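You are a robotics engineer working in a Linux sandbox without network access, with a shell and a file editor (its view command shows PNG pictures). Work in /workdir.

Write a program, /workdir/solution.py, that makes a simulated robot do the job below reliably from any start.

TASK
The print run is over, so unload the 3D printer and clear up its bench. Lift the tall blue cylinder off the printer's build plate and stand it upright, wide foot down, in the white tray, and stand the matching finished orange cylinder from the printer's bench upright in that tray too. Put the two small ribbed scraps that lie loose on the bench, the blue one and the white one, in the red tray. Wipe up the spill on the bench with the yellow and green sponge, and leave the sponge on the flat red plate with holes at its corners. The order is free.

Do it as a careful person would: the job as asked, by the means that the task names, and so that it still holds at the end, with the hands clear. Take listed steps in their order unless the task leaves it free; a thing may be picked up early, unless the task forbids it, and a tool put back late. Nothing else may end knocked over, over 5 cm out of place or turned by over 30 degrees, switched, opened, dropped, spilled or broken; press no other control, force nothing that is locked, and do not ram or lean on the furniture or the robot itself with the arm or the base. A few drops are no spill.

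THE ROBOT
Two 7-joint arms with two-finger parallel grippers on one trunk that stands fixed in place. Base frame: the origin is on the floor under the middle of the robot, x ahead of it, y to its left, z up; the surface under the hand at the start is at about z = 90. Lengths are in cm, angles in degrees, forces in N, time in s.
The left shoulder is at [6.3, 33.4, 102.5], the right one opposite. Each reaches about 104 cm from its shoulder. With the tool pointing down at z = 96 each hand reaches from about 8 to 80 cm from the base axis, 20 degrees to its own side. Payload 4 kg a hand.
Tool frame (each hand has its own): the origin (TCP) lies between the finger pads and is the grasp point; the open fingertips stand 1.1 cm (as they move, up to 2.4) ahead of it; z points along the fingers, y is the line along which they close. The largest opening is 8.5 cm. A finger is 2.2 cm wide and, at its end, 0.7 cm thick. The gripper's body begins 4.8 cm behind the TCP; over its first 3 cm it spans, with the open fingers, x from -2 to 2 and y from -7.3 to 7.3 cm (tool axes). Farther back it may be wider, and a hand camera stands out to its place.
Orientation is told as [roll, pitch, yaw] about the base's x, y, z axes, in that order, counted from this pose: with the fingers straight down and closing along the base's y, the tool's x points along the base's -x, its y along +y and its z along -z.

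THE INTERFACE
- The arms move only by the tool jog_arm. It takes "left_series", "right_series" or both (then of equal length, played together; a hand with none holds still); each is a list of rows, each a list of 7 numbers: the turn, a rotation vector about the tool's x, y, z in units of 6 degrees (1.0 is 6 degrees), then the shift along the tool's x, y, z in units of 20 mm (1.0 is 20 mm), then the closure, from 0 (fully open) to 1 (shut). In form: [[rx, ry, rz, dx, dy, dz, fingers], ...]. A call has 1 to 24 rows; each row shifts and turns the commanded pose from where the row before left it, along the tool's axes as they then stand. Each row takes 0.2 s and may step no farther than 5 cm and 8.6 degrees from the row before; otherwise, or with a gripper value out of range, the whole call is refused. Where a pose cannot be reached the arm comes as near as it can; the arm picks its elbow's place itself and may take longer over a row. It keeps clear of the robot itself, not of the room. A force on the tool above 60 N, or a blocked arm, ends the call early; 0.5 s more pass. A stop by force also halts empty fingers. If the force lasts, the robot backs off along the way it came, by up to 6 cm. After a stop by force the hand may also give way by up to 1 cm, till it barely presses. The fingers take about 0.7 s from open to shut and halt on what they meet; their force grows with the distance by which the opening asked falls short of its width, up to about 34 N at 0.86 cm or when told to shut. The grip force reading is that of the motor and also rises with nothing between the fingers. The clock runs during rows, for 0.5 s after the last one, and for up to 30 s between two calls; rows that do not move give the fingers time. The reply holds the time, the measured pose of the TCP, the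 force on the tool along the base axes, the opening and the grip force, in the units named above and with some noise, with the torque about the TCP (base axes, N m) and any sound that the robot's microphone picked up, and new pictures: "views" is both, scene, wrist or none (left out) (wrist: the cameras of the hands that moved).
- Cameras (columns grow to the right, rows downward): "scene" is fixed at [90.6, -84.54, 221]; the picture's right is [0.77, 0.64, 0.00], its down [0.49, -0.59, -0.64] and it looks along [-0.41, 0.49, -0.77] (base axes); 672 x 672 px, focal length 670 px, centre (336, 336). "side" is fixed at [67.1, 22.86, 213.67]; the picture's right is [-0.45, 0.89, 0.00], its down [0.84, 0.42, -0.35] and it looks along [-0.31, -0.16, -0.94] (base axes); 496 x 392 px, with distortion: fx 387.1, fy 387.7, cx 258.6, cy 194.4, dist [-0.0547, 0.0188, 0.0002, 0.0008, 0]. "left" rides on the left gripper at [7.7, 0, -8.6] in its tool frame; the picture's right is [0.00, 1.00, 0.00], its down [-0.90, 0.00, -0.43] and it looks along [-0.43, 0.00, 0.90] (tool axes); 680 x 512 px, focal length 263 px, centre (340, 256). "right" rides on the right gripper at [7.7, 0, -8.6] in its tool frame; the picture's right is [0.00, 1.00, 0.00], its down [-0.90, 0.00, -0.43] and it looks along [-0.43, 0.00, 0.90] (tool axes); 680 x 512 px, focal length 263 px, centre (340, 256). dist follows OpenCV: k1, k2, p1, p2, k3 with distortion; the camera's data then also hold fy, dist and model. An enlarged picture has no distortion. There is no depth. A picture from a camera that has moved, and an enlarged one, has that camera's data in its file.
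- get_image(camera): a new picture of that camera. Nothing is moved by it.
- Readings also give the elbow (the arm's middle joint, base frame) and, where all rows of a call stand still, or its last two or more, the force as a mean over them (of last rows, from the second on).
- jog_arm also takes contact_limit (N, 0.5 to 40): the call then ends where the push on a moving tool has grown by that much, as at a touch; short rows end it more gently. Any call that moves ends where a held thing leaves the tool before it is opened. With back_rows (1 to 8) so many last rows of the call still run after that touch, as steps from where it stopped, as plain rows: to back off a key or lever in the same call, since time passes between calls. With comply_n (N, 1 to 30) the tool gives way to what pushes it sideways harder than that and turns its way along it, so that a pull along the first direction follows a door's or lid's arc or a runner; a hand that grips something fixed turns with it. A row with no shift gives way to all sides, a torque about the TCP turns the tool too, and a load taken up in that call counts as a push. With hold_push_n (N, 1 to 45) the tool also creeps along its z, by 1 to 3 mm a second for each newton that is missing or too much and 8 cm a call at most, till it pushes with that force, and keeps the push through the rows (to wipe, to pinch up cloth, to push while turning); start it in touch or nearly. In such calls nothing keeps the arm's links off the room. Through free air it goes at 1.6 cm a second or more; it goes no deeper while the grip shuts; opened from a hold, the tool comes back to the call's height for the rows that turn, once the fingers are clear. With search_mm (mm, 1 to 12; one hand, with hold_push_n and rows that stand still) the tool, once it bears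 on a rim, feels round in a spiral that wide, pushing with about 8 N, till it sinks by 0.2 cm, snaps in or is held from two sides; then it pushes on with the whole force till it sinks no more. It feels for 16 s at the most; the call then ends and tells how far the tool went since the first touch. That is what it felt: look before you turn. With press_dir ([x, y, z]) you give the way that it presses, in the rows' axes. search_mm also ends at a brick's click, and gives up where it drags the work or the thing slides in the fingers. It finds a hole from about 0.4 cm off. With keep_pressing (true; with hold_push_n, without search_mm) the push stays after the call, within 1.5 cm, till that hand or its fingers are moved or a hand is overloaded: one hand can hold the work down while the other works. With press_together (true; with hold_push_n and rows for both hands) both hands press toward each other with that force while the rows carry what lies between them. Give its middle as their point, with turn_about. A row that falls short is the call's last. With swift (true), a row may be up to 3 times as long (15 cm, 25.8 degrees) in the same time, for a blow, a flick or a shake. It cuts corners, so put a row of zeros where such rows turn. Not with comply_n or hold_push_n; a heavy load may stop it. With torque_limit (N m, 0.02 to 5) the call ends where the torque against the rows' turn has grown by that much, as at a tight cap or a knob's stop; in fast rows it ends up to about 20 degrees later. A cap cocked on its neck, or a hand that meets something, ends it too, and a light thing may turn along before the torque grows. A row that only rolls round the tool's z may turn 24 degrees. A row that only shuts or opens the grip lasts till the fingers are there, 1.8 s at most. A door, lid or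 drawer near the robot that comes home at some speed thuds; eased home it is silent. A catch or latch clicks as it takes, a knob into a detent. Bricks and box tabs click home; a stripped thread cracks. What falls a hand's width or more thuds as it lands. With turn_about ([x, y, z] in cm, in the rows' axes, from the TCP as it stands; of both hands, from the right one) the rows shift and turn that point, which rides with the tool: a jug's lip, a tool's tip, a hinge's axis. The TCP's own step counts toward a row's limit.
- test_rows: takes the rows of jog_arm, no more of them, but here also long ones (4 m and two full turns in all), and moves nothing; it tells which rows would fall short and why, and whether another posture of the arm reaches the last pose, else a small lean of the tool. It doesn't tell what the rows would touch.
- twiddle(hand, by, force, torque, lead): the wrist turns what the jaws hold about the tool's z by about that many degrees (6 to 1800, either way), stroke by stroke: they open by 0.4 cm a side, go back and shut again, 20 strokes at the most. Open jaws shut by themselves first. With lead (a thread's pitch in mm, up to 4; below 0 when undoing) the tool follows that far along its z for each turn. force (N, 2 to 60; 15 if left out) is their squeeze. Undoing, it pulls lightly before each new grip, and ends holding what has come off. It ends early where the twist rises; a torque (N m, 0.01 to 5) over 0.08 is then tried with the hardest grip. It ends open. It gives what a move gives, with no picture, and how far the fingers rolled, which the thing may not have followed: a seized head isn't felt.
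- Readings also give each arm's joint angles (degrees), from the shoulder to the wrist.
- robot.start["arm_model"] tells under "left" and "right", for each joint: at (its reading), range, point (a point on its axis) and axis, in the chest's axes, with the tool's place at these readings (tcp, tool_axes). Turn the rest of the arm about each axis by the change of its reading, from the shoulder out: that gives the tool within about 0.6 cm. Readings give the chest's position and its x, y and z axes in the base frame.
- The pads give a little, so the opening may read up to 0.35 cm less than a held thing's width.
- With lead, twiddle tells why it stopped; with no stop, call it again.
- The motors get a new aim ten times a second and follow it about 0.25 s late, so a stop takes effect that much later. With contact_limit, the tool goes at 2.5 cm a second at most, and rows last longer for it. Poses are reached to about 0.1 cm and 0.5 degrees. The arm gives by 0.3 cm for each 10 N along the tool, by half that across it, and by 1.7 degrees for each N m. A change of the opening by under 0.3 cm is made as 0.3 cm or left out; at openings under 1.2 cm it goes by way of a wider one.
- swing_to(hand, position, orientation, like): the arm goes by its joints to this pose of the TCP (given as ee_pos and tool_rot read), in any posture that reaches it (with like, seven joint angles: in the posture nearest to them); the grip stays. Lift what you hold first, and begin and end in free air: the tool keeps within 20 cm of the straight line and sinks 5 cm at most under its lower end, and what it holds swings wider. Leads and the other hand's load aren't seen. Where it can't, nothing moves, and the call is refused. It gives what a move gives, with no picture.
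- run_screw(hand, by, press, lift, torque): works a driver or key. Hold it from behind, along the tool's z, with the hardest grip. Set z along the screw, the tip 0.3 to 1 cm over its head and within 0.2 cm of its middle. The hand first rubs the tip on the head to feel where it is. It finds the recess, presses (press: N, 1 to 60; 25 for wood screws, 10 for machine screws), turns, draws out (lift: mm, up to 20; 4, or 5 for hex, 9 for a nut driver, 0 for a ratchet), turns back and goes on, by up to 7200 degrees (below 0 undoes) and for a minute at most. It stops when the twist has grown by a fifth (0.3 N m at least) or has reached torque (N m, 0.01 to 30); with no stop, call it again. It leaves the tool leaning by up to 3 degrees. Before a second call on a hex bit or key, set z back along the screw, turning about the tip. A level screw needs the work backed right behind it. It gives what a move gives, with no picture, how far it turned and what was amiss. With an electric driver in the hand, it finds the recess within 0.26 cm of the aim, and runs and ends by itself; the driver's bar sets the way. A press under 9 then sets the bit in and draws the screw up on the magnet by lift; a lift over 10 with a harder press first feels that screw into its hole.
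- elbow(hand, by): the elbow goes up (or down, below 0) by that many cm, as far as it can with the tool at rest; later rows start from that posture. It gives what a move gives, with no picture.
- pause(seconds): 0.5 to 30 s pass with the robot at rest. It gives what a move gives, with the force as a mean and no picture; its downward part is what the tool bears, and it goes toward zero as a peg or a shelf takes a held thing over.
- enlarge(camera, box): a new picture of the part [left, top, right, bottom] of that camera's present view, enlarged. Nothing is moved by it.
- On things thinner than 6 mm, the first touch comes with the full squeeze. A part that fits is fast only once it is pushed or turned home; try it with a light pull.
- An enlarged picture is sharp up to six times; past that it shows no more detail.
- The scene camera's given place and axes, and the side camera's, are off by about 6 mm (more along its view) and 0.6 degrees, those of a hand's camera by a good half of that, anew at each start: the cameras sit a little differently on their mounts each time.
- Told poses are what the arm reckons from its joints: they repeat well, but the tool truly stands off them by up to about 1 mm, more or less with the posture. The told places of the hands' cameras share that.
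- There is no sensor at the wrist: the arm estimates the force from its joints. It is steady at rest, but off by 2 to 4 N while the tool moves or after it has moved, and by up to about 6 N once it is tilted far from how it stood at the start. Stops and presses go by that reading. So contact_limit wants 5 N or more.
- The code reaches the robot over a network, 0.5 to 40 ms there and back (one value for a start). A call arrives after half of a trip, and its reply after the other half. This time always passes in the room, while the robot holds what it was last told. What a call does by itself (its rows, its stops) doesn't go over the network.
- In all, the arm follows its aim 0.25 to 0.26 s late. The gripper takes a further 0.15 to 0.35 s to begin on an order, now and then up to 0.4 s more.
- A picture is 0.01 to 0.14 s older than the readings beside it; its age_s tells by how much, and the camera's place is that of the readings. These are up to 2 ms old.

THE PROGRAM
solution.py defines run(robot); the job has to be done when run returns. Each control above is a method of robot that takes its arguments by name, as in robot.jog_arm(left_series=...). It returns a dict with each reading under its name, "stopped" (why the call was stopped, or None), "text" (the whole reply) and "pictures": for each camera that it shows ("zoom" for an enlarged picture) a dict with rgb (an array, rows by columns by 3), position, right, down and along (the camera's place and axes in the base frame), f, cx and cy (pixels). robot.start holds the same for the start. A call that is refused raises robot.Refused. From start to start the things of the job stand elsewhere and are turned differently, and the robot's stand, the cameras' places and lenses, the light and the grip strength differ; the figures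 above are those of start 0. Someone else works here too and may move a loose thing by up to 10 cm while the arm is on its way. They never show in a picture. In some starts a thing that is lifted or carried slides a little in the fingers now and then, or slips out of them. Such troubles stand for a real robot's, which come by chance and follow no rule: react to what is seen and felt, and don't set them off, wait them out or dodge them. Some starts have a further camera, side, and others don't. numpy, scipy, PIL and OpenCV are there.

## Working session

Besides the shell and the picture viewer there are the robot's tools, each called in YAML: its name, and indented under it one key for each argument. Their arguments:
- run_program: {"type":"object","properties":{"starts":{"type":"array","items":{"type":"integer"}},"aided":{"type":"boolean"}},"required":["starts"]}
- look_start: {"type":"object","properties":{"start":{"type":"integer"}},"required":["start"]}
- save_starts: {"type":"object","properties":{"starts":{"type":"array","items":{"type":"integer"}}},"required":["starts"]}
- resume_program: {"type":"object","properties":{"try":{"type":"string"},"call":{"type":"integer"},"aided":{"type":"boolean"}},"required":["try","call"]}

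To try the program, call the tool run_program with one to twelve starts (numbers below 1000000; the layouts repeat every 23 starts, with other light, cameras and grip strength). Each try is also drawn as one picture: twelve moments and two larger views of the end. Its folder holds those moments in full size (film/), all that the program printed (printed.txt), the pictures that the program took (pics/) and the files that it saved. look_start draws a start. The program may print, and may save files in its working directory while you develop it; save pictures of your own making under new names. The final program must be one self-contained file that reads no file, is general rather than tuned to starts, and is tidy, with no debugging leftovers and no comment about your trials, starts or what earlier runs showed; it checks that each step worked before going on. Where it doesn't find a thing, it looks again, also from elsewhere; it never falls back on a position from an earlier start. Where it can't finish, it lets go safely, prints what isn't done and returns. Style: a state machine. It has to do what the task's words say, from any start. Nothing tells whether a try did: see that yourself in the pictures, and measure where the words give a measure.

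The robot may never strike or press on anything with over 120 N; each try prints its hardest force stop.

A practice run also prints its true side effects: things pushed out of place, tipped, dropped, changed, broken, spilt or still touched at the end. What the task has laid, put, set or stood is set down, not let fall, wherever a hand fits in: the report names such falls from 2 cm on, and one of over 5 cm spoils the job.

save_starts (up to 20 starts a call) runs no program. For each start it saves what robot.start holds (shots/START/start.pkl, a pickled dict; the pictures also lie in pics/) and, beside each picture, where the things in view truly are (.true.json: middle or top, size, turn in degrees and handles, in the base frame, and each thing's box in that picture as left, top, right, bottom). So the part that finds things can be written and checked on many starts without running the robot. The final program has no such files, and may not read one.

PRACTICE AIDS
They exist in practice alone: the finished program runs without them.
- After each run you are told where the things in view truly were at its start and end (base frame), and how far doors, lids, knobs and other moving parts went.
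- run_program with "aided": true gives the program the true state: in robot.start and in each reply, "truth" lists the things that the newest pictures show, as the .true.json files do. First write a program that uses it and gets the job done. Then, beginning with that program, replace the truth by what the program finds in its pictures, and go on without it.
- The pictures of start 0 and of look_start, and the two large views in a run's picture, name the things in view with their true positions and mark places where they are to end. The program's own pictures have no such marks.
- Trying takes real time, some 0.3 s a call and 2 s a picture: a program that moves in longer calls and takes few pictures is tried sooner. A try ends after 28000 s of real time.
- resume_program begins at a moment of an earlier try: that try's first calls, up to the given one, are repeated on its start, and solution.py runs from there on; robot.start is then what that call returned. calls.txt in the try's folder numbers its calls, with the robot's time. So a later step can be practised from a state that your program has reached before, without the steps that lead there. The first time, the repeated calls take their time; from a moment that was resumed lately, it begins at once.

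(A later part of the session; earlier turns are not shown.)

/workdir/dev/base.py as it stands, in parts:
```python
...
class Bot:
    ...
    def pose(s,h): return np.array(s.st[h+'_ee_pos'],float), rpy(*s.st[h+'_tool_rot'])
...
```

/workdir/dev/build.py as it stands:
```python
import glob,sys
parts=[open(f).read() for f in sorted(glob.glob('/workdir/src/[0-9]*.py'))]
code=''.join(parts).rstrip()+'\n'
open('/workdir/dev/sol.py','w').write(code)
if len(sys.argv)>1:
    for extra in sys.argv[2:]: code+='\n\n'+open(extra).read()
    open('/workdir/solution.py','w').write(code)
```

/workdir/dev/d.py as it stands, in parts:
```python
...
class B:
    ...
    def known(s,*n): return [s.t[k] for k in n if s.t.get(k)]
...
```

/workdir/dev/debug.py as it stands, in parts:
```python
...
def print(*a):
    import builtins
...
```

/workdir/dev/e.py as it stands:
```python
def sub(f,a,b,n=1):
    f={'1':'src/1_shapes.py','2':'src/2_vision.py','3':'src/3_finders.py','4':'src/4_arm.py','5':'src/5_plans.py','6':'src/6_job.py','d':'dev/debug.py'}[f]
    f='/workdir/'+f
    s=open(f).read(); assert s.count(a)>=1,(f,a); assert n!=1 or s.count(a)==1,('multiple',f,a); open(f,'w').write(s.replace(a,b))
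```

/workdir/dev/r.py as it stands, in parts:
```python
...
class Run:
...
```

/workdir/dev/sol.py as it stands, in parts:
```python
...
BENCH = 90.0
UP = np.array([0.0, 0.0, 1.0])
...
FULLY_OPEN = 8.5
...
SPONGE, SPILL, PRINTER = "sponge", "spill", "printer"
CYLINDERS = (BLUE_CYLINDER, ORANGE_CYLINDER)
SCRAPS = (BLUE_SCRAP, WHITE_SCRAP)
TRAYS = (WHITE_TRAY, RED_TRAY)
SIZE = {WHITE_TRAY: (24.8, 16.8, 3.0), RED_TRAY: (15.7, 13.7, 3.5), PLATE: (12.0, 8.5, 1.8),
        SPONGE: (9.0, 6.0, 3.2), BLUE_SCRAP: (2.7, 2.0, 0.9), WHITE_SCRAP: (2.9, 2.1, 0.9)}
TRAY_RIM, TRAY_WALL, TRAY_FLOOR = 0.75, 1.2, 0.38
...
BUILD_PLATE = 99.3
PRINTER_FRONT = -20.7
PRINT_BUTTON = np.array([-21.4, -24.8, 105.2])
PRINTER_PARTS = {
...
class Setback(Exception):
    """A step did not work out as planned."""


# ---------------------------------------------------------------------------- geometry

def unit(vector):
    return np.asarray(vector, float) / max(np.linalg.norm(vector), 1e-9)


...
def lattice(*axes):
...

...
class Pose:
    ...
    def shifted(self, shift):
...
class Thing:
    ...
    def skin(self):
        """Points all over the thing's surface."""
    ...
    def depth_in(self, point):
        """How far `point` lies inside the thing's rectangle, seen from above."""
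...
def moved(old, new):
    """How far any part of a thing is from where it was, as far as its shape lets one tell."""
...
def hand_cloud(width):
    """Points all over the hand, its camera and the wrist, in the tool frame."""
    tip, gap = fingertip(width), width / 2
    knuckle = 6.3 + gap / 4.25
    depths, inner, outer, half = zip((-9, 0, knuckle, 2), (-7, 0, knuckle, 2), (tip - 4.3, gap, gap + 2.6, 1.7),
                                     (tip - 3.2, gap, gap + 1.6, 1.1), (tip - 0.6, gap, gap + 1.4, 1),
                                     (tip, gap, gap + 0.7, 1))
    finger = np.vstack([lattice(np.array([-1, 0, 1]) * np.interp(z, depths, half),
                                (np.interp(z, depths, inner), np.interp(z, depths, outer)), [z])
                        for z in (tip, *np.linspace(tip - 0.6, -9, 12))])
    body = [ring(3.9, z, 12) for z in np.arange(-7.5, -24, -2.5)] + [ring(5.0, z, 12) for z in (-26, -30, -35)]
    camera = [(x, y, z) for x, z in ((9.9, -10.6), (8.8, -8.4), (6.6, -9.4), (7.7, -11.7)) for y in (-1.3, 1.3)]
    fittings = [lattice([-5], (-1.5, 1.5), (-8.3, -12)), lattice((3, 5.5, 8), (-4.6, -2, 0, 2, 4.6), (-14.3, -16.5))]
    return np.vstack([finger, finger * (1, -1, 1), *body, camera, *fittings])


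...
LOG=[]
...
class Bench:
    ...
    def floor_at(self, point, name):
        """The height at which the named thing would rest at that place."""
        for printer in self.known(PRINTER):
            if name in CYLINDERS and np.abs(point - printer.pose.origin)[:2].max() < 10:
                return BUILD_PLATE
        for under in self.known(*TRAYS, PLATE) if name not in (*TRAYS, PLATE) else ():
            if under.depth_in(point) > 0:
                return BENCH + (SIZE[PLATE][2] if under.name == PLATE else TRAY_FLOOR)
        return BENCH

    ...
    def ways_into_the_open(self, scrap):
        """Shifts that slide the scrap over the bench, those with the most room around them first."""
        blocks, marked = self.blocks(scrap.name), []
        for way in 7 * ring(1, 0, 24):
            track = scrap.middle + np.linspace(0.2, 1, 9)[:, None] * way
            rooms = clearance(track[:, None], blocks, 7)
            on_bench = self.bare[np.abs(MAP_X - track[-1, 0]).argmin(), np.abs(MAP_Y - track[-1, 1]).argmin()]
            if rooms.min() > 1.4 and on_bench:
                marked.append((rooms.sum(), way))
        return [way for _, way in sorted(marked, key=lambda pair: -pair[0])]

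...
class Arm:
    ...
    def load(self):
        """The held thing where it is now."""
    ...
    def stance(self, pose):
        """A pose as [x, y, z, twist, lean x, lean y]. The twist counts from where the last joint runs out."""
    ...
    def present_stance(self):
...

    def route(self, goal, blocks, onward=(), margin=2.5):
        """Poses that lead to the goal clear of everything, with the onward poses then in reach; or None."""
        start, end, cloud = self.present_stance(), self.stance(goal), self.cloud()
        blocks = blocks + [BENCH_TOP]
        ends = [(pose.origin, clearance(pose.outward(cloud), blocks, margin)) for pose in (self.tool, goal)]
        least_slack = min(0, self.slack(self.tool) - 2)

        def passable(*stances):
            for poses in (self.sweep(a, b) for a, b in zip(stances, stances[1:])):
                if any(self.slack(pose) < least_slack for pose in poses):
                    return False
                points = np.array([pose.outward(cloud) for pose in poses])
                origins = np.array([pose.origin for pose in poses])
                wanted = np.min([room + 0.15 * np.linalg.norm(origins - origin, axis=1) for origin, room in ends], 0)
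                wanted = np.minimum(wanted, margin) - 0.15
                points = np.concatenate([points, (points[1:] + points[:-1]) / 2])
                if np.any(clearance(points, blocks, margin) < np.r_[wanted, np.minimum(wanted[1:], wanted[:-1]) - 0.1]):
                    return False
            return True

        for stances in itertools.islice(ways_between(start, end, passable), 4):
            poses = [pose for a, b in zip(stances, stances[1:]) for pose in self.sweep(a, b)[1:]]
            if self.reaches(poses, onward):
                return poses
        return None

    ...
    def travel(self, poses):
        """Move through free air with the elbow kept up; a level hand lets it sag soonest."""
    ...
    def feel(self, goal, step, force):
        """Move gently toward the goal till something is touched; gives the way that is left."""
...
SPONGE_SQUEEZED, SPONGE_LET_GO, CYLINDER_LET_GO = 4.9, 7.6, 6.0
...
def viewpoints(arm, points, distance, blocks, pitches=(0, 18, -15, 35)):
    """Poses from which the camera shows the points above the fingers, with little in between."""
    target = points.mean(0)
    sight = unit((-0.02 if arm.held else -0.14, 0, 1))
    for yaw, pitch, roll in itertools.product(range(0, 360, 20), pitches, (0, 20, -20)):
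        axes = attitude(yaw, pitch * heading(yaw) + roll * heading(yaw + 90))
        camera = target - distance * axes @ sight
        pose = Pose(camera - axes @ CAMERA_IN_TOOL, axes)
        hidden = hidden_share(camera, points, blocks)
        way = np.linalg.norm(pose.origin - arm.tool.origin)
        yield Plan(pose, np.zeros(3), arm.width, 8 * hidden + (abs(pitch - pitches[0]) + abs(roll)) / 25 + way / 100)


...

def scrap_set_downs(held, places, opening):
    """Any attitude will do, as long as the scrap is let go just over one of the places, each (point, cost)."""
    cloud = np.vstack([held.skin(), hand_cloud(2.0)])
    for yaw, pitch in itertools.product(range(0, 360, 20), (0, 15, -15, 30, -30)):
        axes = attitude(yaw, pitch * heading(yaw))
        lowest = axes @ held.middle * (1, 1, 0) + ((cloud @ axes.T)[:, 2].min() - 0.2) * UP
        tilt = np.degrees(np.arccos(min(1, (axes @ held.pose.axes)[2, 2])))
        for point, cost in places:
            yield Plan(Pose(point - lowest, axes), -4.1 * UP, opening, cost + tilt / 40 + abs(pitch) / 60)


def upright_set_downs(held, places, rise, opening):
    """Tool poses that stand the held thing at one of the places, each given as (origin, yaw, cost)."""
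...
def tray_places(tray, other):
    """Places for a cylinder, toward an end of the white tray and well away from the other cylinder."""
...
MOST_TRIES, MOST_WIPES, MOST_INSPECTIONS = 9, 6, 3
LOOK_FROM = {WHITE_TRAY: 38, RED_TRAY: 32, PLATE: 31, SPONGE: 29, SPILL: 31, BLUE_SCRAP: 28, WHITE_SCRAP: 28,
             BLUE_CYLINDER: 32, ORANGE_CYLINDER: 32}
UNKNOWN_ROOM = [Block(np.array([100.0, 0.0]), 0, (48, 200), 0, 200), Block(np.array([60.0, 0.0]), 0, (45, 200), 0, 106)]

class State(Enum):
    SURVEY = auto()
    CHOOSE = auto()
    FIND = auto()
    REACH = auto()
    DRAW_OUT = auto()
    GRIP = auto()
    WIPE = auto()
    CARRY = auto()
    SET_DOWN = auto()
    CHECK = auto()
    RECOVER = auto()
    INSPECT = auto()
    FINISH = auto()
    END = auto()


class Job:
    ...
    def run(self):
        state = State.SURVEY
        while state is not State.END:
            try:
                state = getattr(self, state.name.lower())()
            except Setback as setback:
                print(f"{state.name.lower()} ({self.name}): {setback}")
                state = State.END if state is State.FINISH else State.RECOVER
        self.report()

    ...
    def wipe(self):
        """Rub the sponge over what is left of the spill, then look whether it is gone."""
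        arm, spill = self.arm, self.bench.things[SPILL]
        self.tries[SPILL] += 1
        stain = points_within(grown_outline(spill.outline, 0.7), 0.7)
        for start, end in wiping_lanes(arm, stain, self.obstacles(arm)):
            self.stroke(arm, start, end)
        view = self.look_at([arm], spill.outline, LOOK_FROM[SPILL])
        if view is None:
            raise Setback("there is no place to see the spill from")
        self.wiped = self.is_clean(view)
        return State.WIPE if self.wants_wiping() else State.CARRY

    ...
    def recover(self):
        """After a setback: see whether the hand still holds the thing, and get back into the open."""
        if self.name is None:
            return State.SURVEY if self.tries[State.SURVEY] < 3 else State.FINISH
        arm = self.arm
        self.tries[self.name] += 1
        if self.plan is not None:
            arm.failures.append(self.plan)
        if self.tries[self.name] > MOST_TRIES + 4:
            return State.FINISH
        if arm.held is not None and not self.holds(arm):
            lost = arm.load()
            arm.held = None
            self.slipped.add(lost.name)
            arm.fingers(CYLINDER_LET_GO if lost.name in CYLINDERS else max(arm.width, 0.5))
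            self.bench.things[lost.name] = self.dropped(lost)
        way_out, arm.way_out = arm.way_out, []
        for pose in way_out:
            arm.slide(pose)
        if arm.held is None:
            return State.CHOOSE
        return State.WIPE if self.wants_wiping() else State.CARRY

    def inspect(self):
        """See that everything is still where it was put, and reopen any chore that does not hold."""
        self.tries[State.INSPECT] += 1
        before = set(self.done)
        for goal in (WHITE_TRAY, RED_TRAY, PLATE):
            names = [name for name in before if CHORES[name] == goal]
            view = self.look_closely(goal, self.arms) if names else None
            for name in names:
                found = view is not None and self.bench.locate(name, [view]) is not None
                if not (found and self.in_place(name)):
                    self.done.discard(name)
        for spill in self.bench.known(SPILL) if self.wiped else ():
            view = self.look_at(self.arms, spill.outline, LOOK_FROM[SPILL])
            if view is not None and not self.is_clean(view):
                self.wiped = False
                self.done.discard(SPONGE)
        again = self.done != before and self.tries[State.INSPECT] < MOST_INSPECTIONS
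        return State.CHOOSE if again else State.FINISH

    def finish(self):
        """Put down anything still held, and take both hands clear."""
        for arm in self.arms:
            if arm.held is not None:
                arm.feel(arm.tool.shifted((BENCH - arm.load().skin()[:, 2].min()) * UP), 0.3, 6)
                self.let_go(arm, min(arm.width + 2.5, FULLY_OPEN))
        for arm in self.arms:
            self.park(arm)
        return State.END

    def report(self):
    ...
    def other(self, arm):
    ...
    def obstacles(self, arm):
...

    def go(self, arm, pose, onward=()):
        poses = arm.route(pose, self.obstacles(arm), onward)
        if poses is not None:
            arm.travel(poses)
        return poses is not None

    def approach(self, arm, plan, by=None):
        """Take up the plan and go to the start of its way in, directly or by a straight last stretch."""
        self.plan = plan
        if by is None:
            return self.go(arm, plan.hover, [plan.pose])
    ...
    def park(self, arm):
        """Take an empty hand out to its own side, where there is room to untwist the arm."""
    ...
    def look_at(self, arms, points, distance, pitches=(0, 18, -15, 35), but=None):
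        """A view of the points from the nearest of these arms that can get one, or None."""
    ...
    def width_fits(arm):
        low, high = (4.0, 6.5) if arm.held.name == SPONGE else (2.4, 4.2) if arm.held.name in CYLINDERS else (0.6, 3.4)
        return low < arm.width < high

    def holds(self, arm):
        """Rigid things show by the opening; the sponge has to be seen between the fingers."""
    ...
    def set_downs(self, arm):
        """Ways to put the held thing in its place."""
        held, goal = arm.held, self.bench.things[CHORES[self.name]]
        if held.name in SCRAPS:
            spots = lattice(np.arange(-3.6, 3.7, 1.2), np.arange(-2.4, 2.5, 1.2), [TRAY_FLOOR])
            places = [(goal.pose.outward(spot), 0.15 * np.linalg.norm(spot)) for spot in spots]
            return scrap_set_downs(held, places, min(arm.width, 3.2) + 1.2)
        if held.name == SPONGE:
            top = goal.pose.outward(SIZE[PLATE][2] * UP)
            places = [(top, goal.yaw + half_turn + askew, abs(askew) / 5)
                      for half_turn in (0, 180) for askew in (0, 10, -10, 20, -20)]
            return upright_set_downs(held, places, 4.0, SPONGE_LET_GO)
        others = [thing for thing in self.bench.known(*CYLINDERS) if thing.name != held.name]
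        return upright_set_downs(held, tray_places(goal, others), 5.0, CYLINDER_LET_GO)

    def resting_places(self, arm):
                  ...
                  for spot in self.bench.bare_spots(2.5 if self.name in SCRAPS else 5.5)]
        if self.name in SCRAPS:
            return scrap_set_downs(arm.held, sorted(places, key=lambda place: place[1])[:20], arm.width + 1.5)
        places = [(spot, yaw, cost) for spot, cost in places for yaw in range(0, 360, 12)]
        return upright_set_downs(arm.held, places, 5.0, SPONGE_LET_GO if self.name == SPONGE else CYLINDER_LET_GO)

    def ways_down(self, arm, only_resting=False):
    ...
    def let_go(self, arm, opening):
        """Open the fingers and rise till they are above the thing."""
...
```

```bash
cd /workdir && for f in runs/0{18,20,21,22,23}*/log.txt; do echo -n "$(basename $(dirname $f)|cut -c1-3,10-):"; grep -E "  clean|stroke" $f | awk '{printf "%s", ($1=="stroke"?"s":substr($2,1,1))}'; echo -n "  "; done; echo; grep -H "in hand" runs/02[012]*/log.txt | grep "3.53" | cut -c1-60; grep -B12 -A12 "3.53\]" runs/02[012]*/log.txt | cut -d- -f2- | cut -c1-150
```

```text
01817:  02010:ssTT  02012:ssTTT  02017:ssTT  0203:ssTT  02118:  02120:ssTT  02121:ssTT  02122:ssTT  02124:ssTT  02125:ssT  02127:ssTT  02128:ssTT  02130:ssTT  02133:ssTT  02140:ssTT  02217:ssTT  02218:ssTT  02219:sssTT  02225:ssTT  02241:ssTT  02248:ssTT  02323:ssTT  02326:ssT  02329:ssTT  02331:ssTTT  02332:ssTT  
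runs/022_start25/log.txt:  in hand (array([-0.38,  0.  ,  3.
  fingers 7.5 7.51
  grasp right [ 32.27 -51.78 100.6  275.21   0.     0.  ] open 7.5 room 3.0 0.5s
== GRIP orange cylinder call 181 cpu 23
 look 182_right [32, -52, 110, 275, 0, 0] w 7.51 j [5, 0, 42, 96, 0, 84, 97]
  find orange cylinder [ 32.24 -51.79  90.  ] yaw 0 | [(0.88)]
 look 184_right [32, -52, 107, 275, 0, 0] w 7.51 j [4, 2, 42, 101, -1, 78, 98]
  find orange cylinder [ 32.26 -51.74  90.  ] yaw 0 | [(0.9)]
  feel left 0.08 [ 32.31 -51.74 100.54]
  fingers 0 3.07
== CARRY orange cylinder call 190 cpu 23
  place ([26.1, -20.9, 100.9, 277.9, -0.1, 0.1], 2.71, 0.0) 0.2s
 look 193_right [26, -21, 106, 277, 0, 0] w 3.07 j [39, -10, 7, 113, 2, 77, 97]
0.38,  0.  ,  3.53]), array([-0.,  0., -0.])) [0.8  0.89]
  find white tray [ 31.75 -21.02  90.  ] yaw -1 | [(np.float32(0.06), (0.68), (1.0), ([14,  3,  7, 14]))]
== SET_DOWN orange cylinder call 193 cpu 23
  feel left 0.09 [ 26.1  -21.01 105.64]
  stop row 19 (right hand): the force on the tool changed by as much as [ 26.06 -20.98 103.76] w 3.07
  feel left 0.81 [ 26.06 -20.98 103.76]
  fingers 6.0 6.07
== CHECK orange cylinder call 197 cpu 23
 look 200_right [28, -24, 122, 276, 0, 0] w 6.07 j [36, -9, 10, 83, 2, 106, 95]
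  find orange cylinder [ 25.96 -21.1   90.38] yaw 0 | [(0.86)]
  clutter now [([57.0, 32.0], [1.0, 1.0]), ([55.0, -33.0], [3.0, 1.0]), ([56.0, 65.0], [4.0, 5.0]), ([6.0, 26.0], [2.0, 2.0])]
== CHOOSE orange cylinder call 200 cpu 24
== INSPECT orange cylinder call 200 cpu 24grep: runs/018*/log.txt: No such file or directory
```

```bash
cd /workdir && cp -r src dev/src_023 && cat > /tmp/ed.py <<'EOF'
import sys; sys.path.insert(0,'/workdir/dev')
from e import sub
# gap between the pads
sub('1','''    """Points all over the hand, its camera and the wrist, in the tool frame."""''',
 '''    """Points all over the hand, its camera and the wrist, and between the fingertips, in the tool frame."""''')
sub('1','''    return np.vstack([finger, finger * (1, -1, 1), *body, camera, *fittings])''',
 '''    between = lattice((-1, 1), np.linspace(-gap, gap, 9), [tip])
    return np.vstack([finger, finger * (1, -1, 1), between, *body, camera, *fittings])''')
sub('1','''PRINTER_FRONT = -20.7
''','''PRINTER_FRONT, BENCH_FRONT = -20.7, -63.3
''')
# floor
sub('3','''            if under.depth_in(point) > 0:
                return BENCH + (SIZE''','''            if under.depth_in(point) > (TRAY_WALL if under.name in TRAYS else 0):
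                return BENCH + (SIZE''')
sub('3','''            if rooms.min() > 1.4 and on_bench:''','''            if rooms.min() > 0.9 and rooms[1:].min() > 1.4 and on_bench:''')
# routes that keep a load over the bench
sub('4','''    def route(self, goal, blocks, onward=(), margin=2.5):
        """Poses that lead to the goal clear of everything, with the onward poses then in reach; or None."""
        start, end, cloud = self.present_stance(), self.stance(goal), self.cloud()
''','''    def route(self, goal, blocks, onward=(), least_x=-np.inf, margin=2.5):
        """Poses that lead to the goal clear of everything, with the onward poses then in reach; or None."""
        start, end, cloud = self.present_stance(), self.stance(goal), self.cloud()
        least_x = min(least_x, start[0], end[0])
''')
sub('4','''        def passable(*stances):
            for poses''','''        def passable(*stances):
            if any(stance[0] < least_x for stance in stances):
                return False
            for poses''')
sub('6','''    def go(self, arm, pose, onward=()):
        poses = arm.route(pose, self.obstacles(arm), onward)
        if poses is not None:
            arm.travel(poses)
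        return poses is not None
''','''    def go(self, arm, pose, onward=()):
        """Travel to the pose; a load stays over the bench if there is such a way."""
        limits = [] if arm.held is None else [self.bench.things[PRINTER].pose.origin[0] + BENCH_FRONT + 9]
        for least_x in (*limits, -np.inf):
            poses = arm.route(pose, self.obstacles(arm), onward, least_x)
            if poses is not None:
                arm.travel(poses)
                return True
        return False
''')
# the look after wiping stays low
sub('6','''        view = self.look_at([arm], spill.outline, LOOK_FROM[SPILL])
        if view is None:
            raise Setback("there is no place to see the spill from")''','''        view = self.look_at([arm], spill.outline, max(22, 3 * np.ptp(spill.outline, axis=0).max()))
        if view is None:
            raise Setback("there is no place to see the spill from")''')
sub('5','''unit((-0.02 if arm.held else -0.14, 0, 1))''','''unit((0.03 if arm.held else -0.14, 0, 1))''')
sub('6','''tray_places(goal, others), 5.0, CYLINDER_LET_GO)''','''tray_places(goal, others), 6.5, CYLINDER_LET_GO)''')
sub('6','''        low, high = (4.0, 6.5) if arm.held.name == SPONGE else (2.4, 4.2) if arm.held.name in CYLINDERS else (0.6, 3.4)
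        return low < arm.width < high
''','''        low, high = WIDTH_HELD[arm.held.name]
        return low < arm.width < high
''')
sub('6','''UNKNOWN_ROOM = [''','''WIDTH_HELD = {SPONGE: (4.0, 6.5), **dict.fromkeys(CYLINDERS, (2.6, 3.5)), **dict.fromkeys(SCRAPS, (0.6, 3.4))}
UNKNOWN_ROOM = [''')
# last resorts
sub('6','''        if self.name in SCRAPS:
            return scrap_set_downs(arm.held, sorted(places, key=lambda place: place[1])[:20], arm.width + 1.5)
        places = [(spot, yaw, cost) for spot, cost in places for yaw in range(0, 360, 12)]
        return upright_set_downs(arm.held, places, 5.0, SPONGE_LET_GO if self.name == SPONGE else CYLINDER_LET_GO)
''','''        nearest = sorted(places, key=lambda place: place[1])[:20]
        if self.name in SCRAPS:
            return loose_set_downs(arm.held, nearest, arm.width + 1.5)
        opening = SPONGE_LET_GO if self.name == SPONGE else CYLINDER_LET_GO
        turned = [(spot, yaw, cost) for spot, cost in places for yaw in range(0, 360, 12)]
        return itertools.chain(upright_set_downs(arm.held, turned, 5.0, opening),
                               loose_set_downs(arm.held, [(spot, cost + 30) for spot, cost in nearest], opening))
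''')
sub('6','''            return scrap_set_downs(held, places, min''','''            return loose_set_downs(held, places, min''')
sub('5','''def scrap_set_downs(held, places, opening):
    """Any attitude will do, as long as the scrap is let go just over one of the places, each (point, cost)."""''',
'''def loose_set_downs(held, places, opening):
    """Any attitude will do, as long as the thing is let go just over one of the places, each (point, cost)."""''')
sub('6','''    RECOVER = auto()
''','''    RECOVER = auto()
    GIVE_UP = auto()
''')
sub('6','''            except Setback as setback:
                print(f"{state.name.lower()} ({self.name}): {setback}")
                state = State.END if state is State.FINISH else State.RECOVER
''','''            except TROUBLES as trouble:
                print(f"{state.name.lower()} ({self.name}): {trouble}")
                state = State.END if state is State.FINISH else State.RECOVER
''')
sub('1','''    """A step did not work out as planned."""

''','''    """A step did not work out as planned."""


# A picture that makes no sense can trip up the arithmetic; that is a setback like any other.
TROUBLES = (Setback, ValueError, LookupError, cv2.error)

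''')
sub('6','''        if self.tries[self.name] > MOST_TRIES + 4:
            return State.FINISH
        if arm.held is not None and not self.holds(arm):''','''        if self.tries[self.name] > MOST_TRIES + 3:
            return State.FINISH if arm.held is None else State.GIVE_UP
        if arm.held is not None and not self.holds(arm):''')
sub('6','''    def inspect(self):''','''    def give_up(self):
        """Lower a thing that can't be brought anywhere till it bears, and let go of it there."""
        arm = self.arm
        with suppress(Setback):
            arm.feel(arm.tool.shifted((BENCH - 1.5 - arm.load().skin()[:, 2].min()) * UP), 0.3, 6)
        self.let_go(arm, min(arm.width + 2.5, FULLY_OPEN))
        return State.CHOOSE

    def inspect(self):''')
sub('6','''        """Put down anything still held, and take both hands clear."""
        for arm in self.arms:
            if arm.held is not None:
                arm.feel(arm.tool.shifted((BENCH - arm.load().skin()[:, 2].min()) * UP), 0.3, 6)
                self.let_go(arm, min(arm.width + 2.5, FULLY_OPEN))
        for arm in self.arms:
            self.park(arm)
        return State.END
''','''        """Take both hands clear."""
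        for arm in self.arms:
            with suppress(Setback):
                self.park(arm)
        return State.END
''')
EOF
python3 /tmp/ed.py && python3 dev/build.py x dev/debug.py && grep -n "scrap_set_downs" -r src; cat dev/t8.py | head -30
```

```text
"""replay all close scrap finds of recorded runs"""
from r import *
from k import bench_of
import re
from multiprocessing import Pool
def one(d):
    name=d.split('/')[-1]; lay=int(name.split('start')[1])%23; R=Run(name); out=[]; n=None; st=''
    for l in open(d+'/log.txt'):
        if l.startswith('=='): st=l.split()[1]
        m=re.match(r' look (\d+)_',l)
        if m: n=int(m[1])
        m=re.match(r'  find (\w+ scrap) (None|\[.*?\])',l)
        if m and st!='SURVEY':
            old=None if m[2]=='None' else np.array(m[2][1:-1].split(),float)
            b=bench_of(lay); del b.things[BLUE_SCRAP],b.things[WHITE_SCRAP]
            t=find_scrap(m[1],[R.view(n)],b)
            out.append((name,n,st,m[1],old,None if t is None else t.pose.origin,t and area(t.outline)))
    return out
if __name__=='__main__':
    ds=sorted(d for p in sys.argv[1:] for d in glob.glob(f'/workdir/runs/{p}*'))
    res=[r for o in Pool(6).map(one,ds) for r in o]; e=[]
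    for name,n,st,w,old,new,a in res:
        if old is None or new is None or np.linalg.norm((old-new)[:2])>0.25: print(name,n,st,w,old,new,a and round(a,1))
        else: e.append(np.linalg.norm((old-new)[:2]))
    print(len(res),np.mean(e))
```

```bash
cd /workdir && cat dev/build.py && cat > /tmp/ed.py <<'EOF'
import sys; sys.path.insert(0,'/workdir/dev')
from e import sub
sub('6','''        for arm in self.arms:
            with suppress(Setback):
                self.park(arm)
        return State.END
''','''        for arm in (self.arm, self.other(self.arm)):
            self.park(arm)
        return State.END
''')
sub('3','''    LOG.append([(round(m,1)''','''    for last in bench.known(name):
        if last.pose.origin[2] > BENCH:
            marked = [(mark + (moved(last, scrap) < 2.5), scrap) for mark, scrap in marked]
    LOG.append([(round(m,1)''')
EOF
python3 /tmp/ed.py && python3 dev/build.py x dev/debug.py && cat dev/d.py | head -20 && python3 dev/t8.py 022 | tail -5
```

```text
import glob,sys
parts=[open(f).read() for f in sorted(glob.glob('/workdir/src/[0-9]*.py'))]
code=''.join(parts).rstrip()+'\n'
open('/workdir/dev/sol.py','w').write(code)
if len(sys.argv)>1:
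    for extra in sys.argv[2:]: code+='\n\n'+open(extra).read()
    open('/workdir/solution.py','w').write(code)
import sys,pickle,json,glob,time; sys.path.insert(0,'/workdir/dev')
exec(open('/workdir/dev/build.py').read().split('if len')[0])
from sol import *
import sol
from u import load
np.set_printoptions(precision=2,suppress=True,linewidth=170)
TRUTH=pickle.load(open('/workdir/dev/truth.pkl','rb'))
_s,_c=np.sin(np.radians(25.53)),np.cos(np.radians(25.53))
CAM=Pose(np.array([7.7,0,-8.6]),np.column_stack([[0,1,0],[-_c,0,-_s],[-_s,0,_c]]))
def tool_of(p):
    A=np.column_stack([p['right'],p['down'],p['along']]); R=A@CAM.axes.T
    return Pose(np.array(p['position'])-R@CAM.origin,R)
def fview(f,width=8.52,mount=None):
    p=load(f); return View(p,tool_of(p),width,mount)
def sviews(i):
    s=pickle.load(open(f'/workdir/shots/{i}/start.pkl','rb')); out=[]
    for h in ('left','right'):
        R=Rotation.from_euler('xyz',s[h+'_tool_rot'],degrees=True).as_matrix()@FINGERS_DOWN
        v=View(s['pictures'][h],Pose(np.array(s[h+'_ee_pos']),R),s[h+'_width']); out.append(v)
    return out
022_start18 35 GRIP white scrap None [ 18.97 -51.87  90.  ] 4.9
022_start18 102 GRIP blue scrap None [48.03 -7.79 90.  ] 3.2
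022_start41 35 GRIP white scrap None [ 19.09 -51.82  90.  ] 4.8
022_start41 50 GRIP white scrap None [ 19.13 -51.99  90.  ] 4.7
61 0.01195057974365181
```

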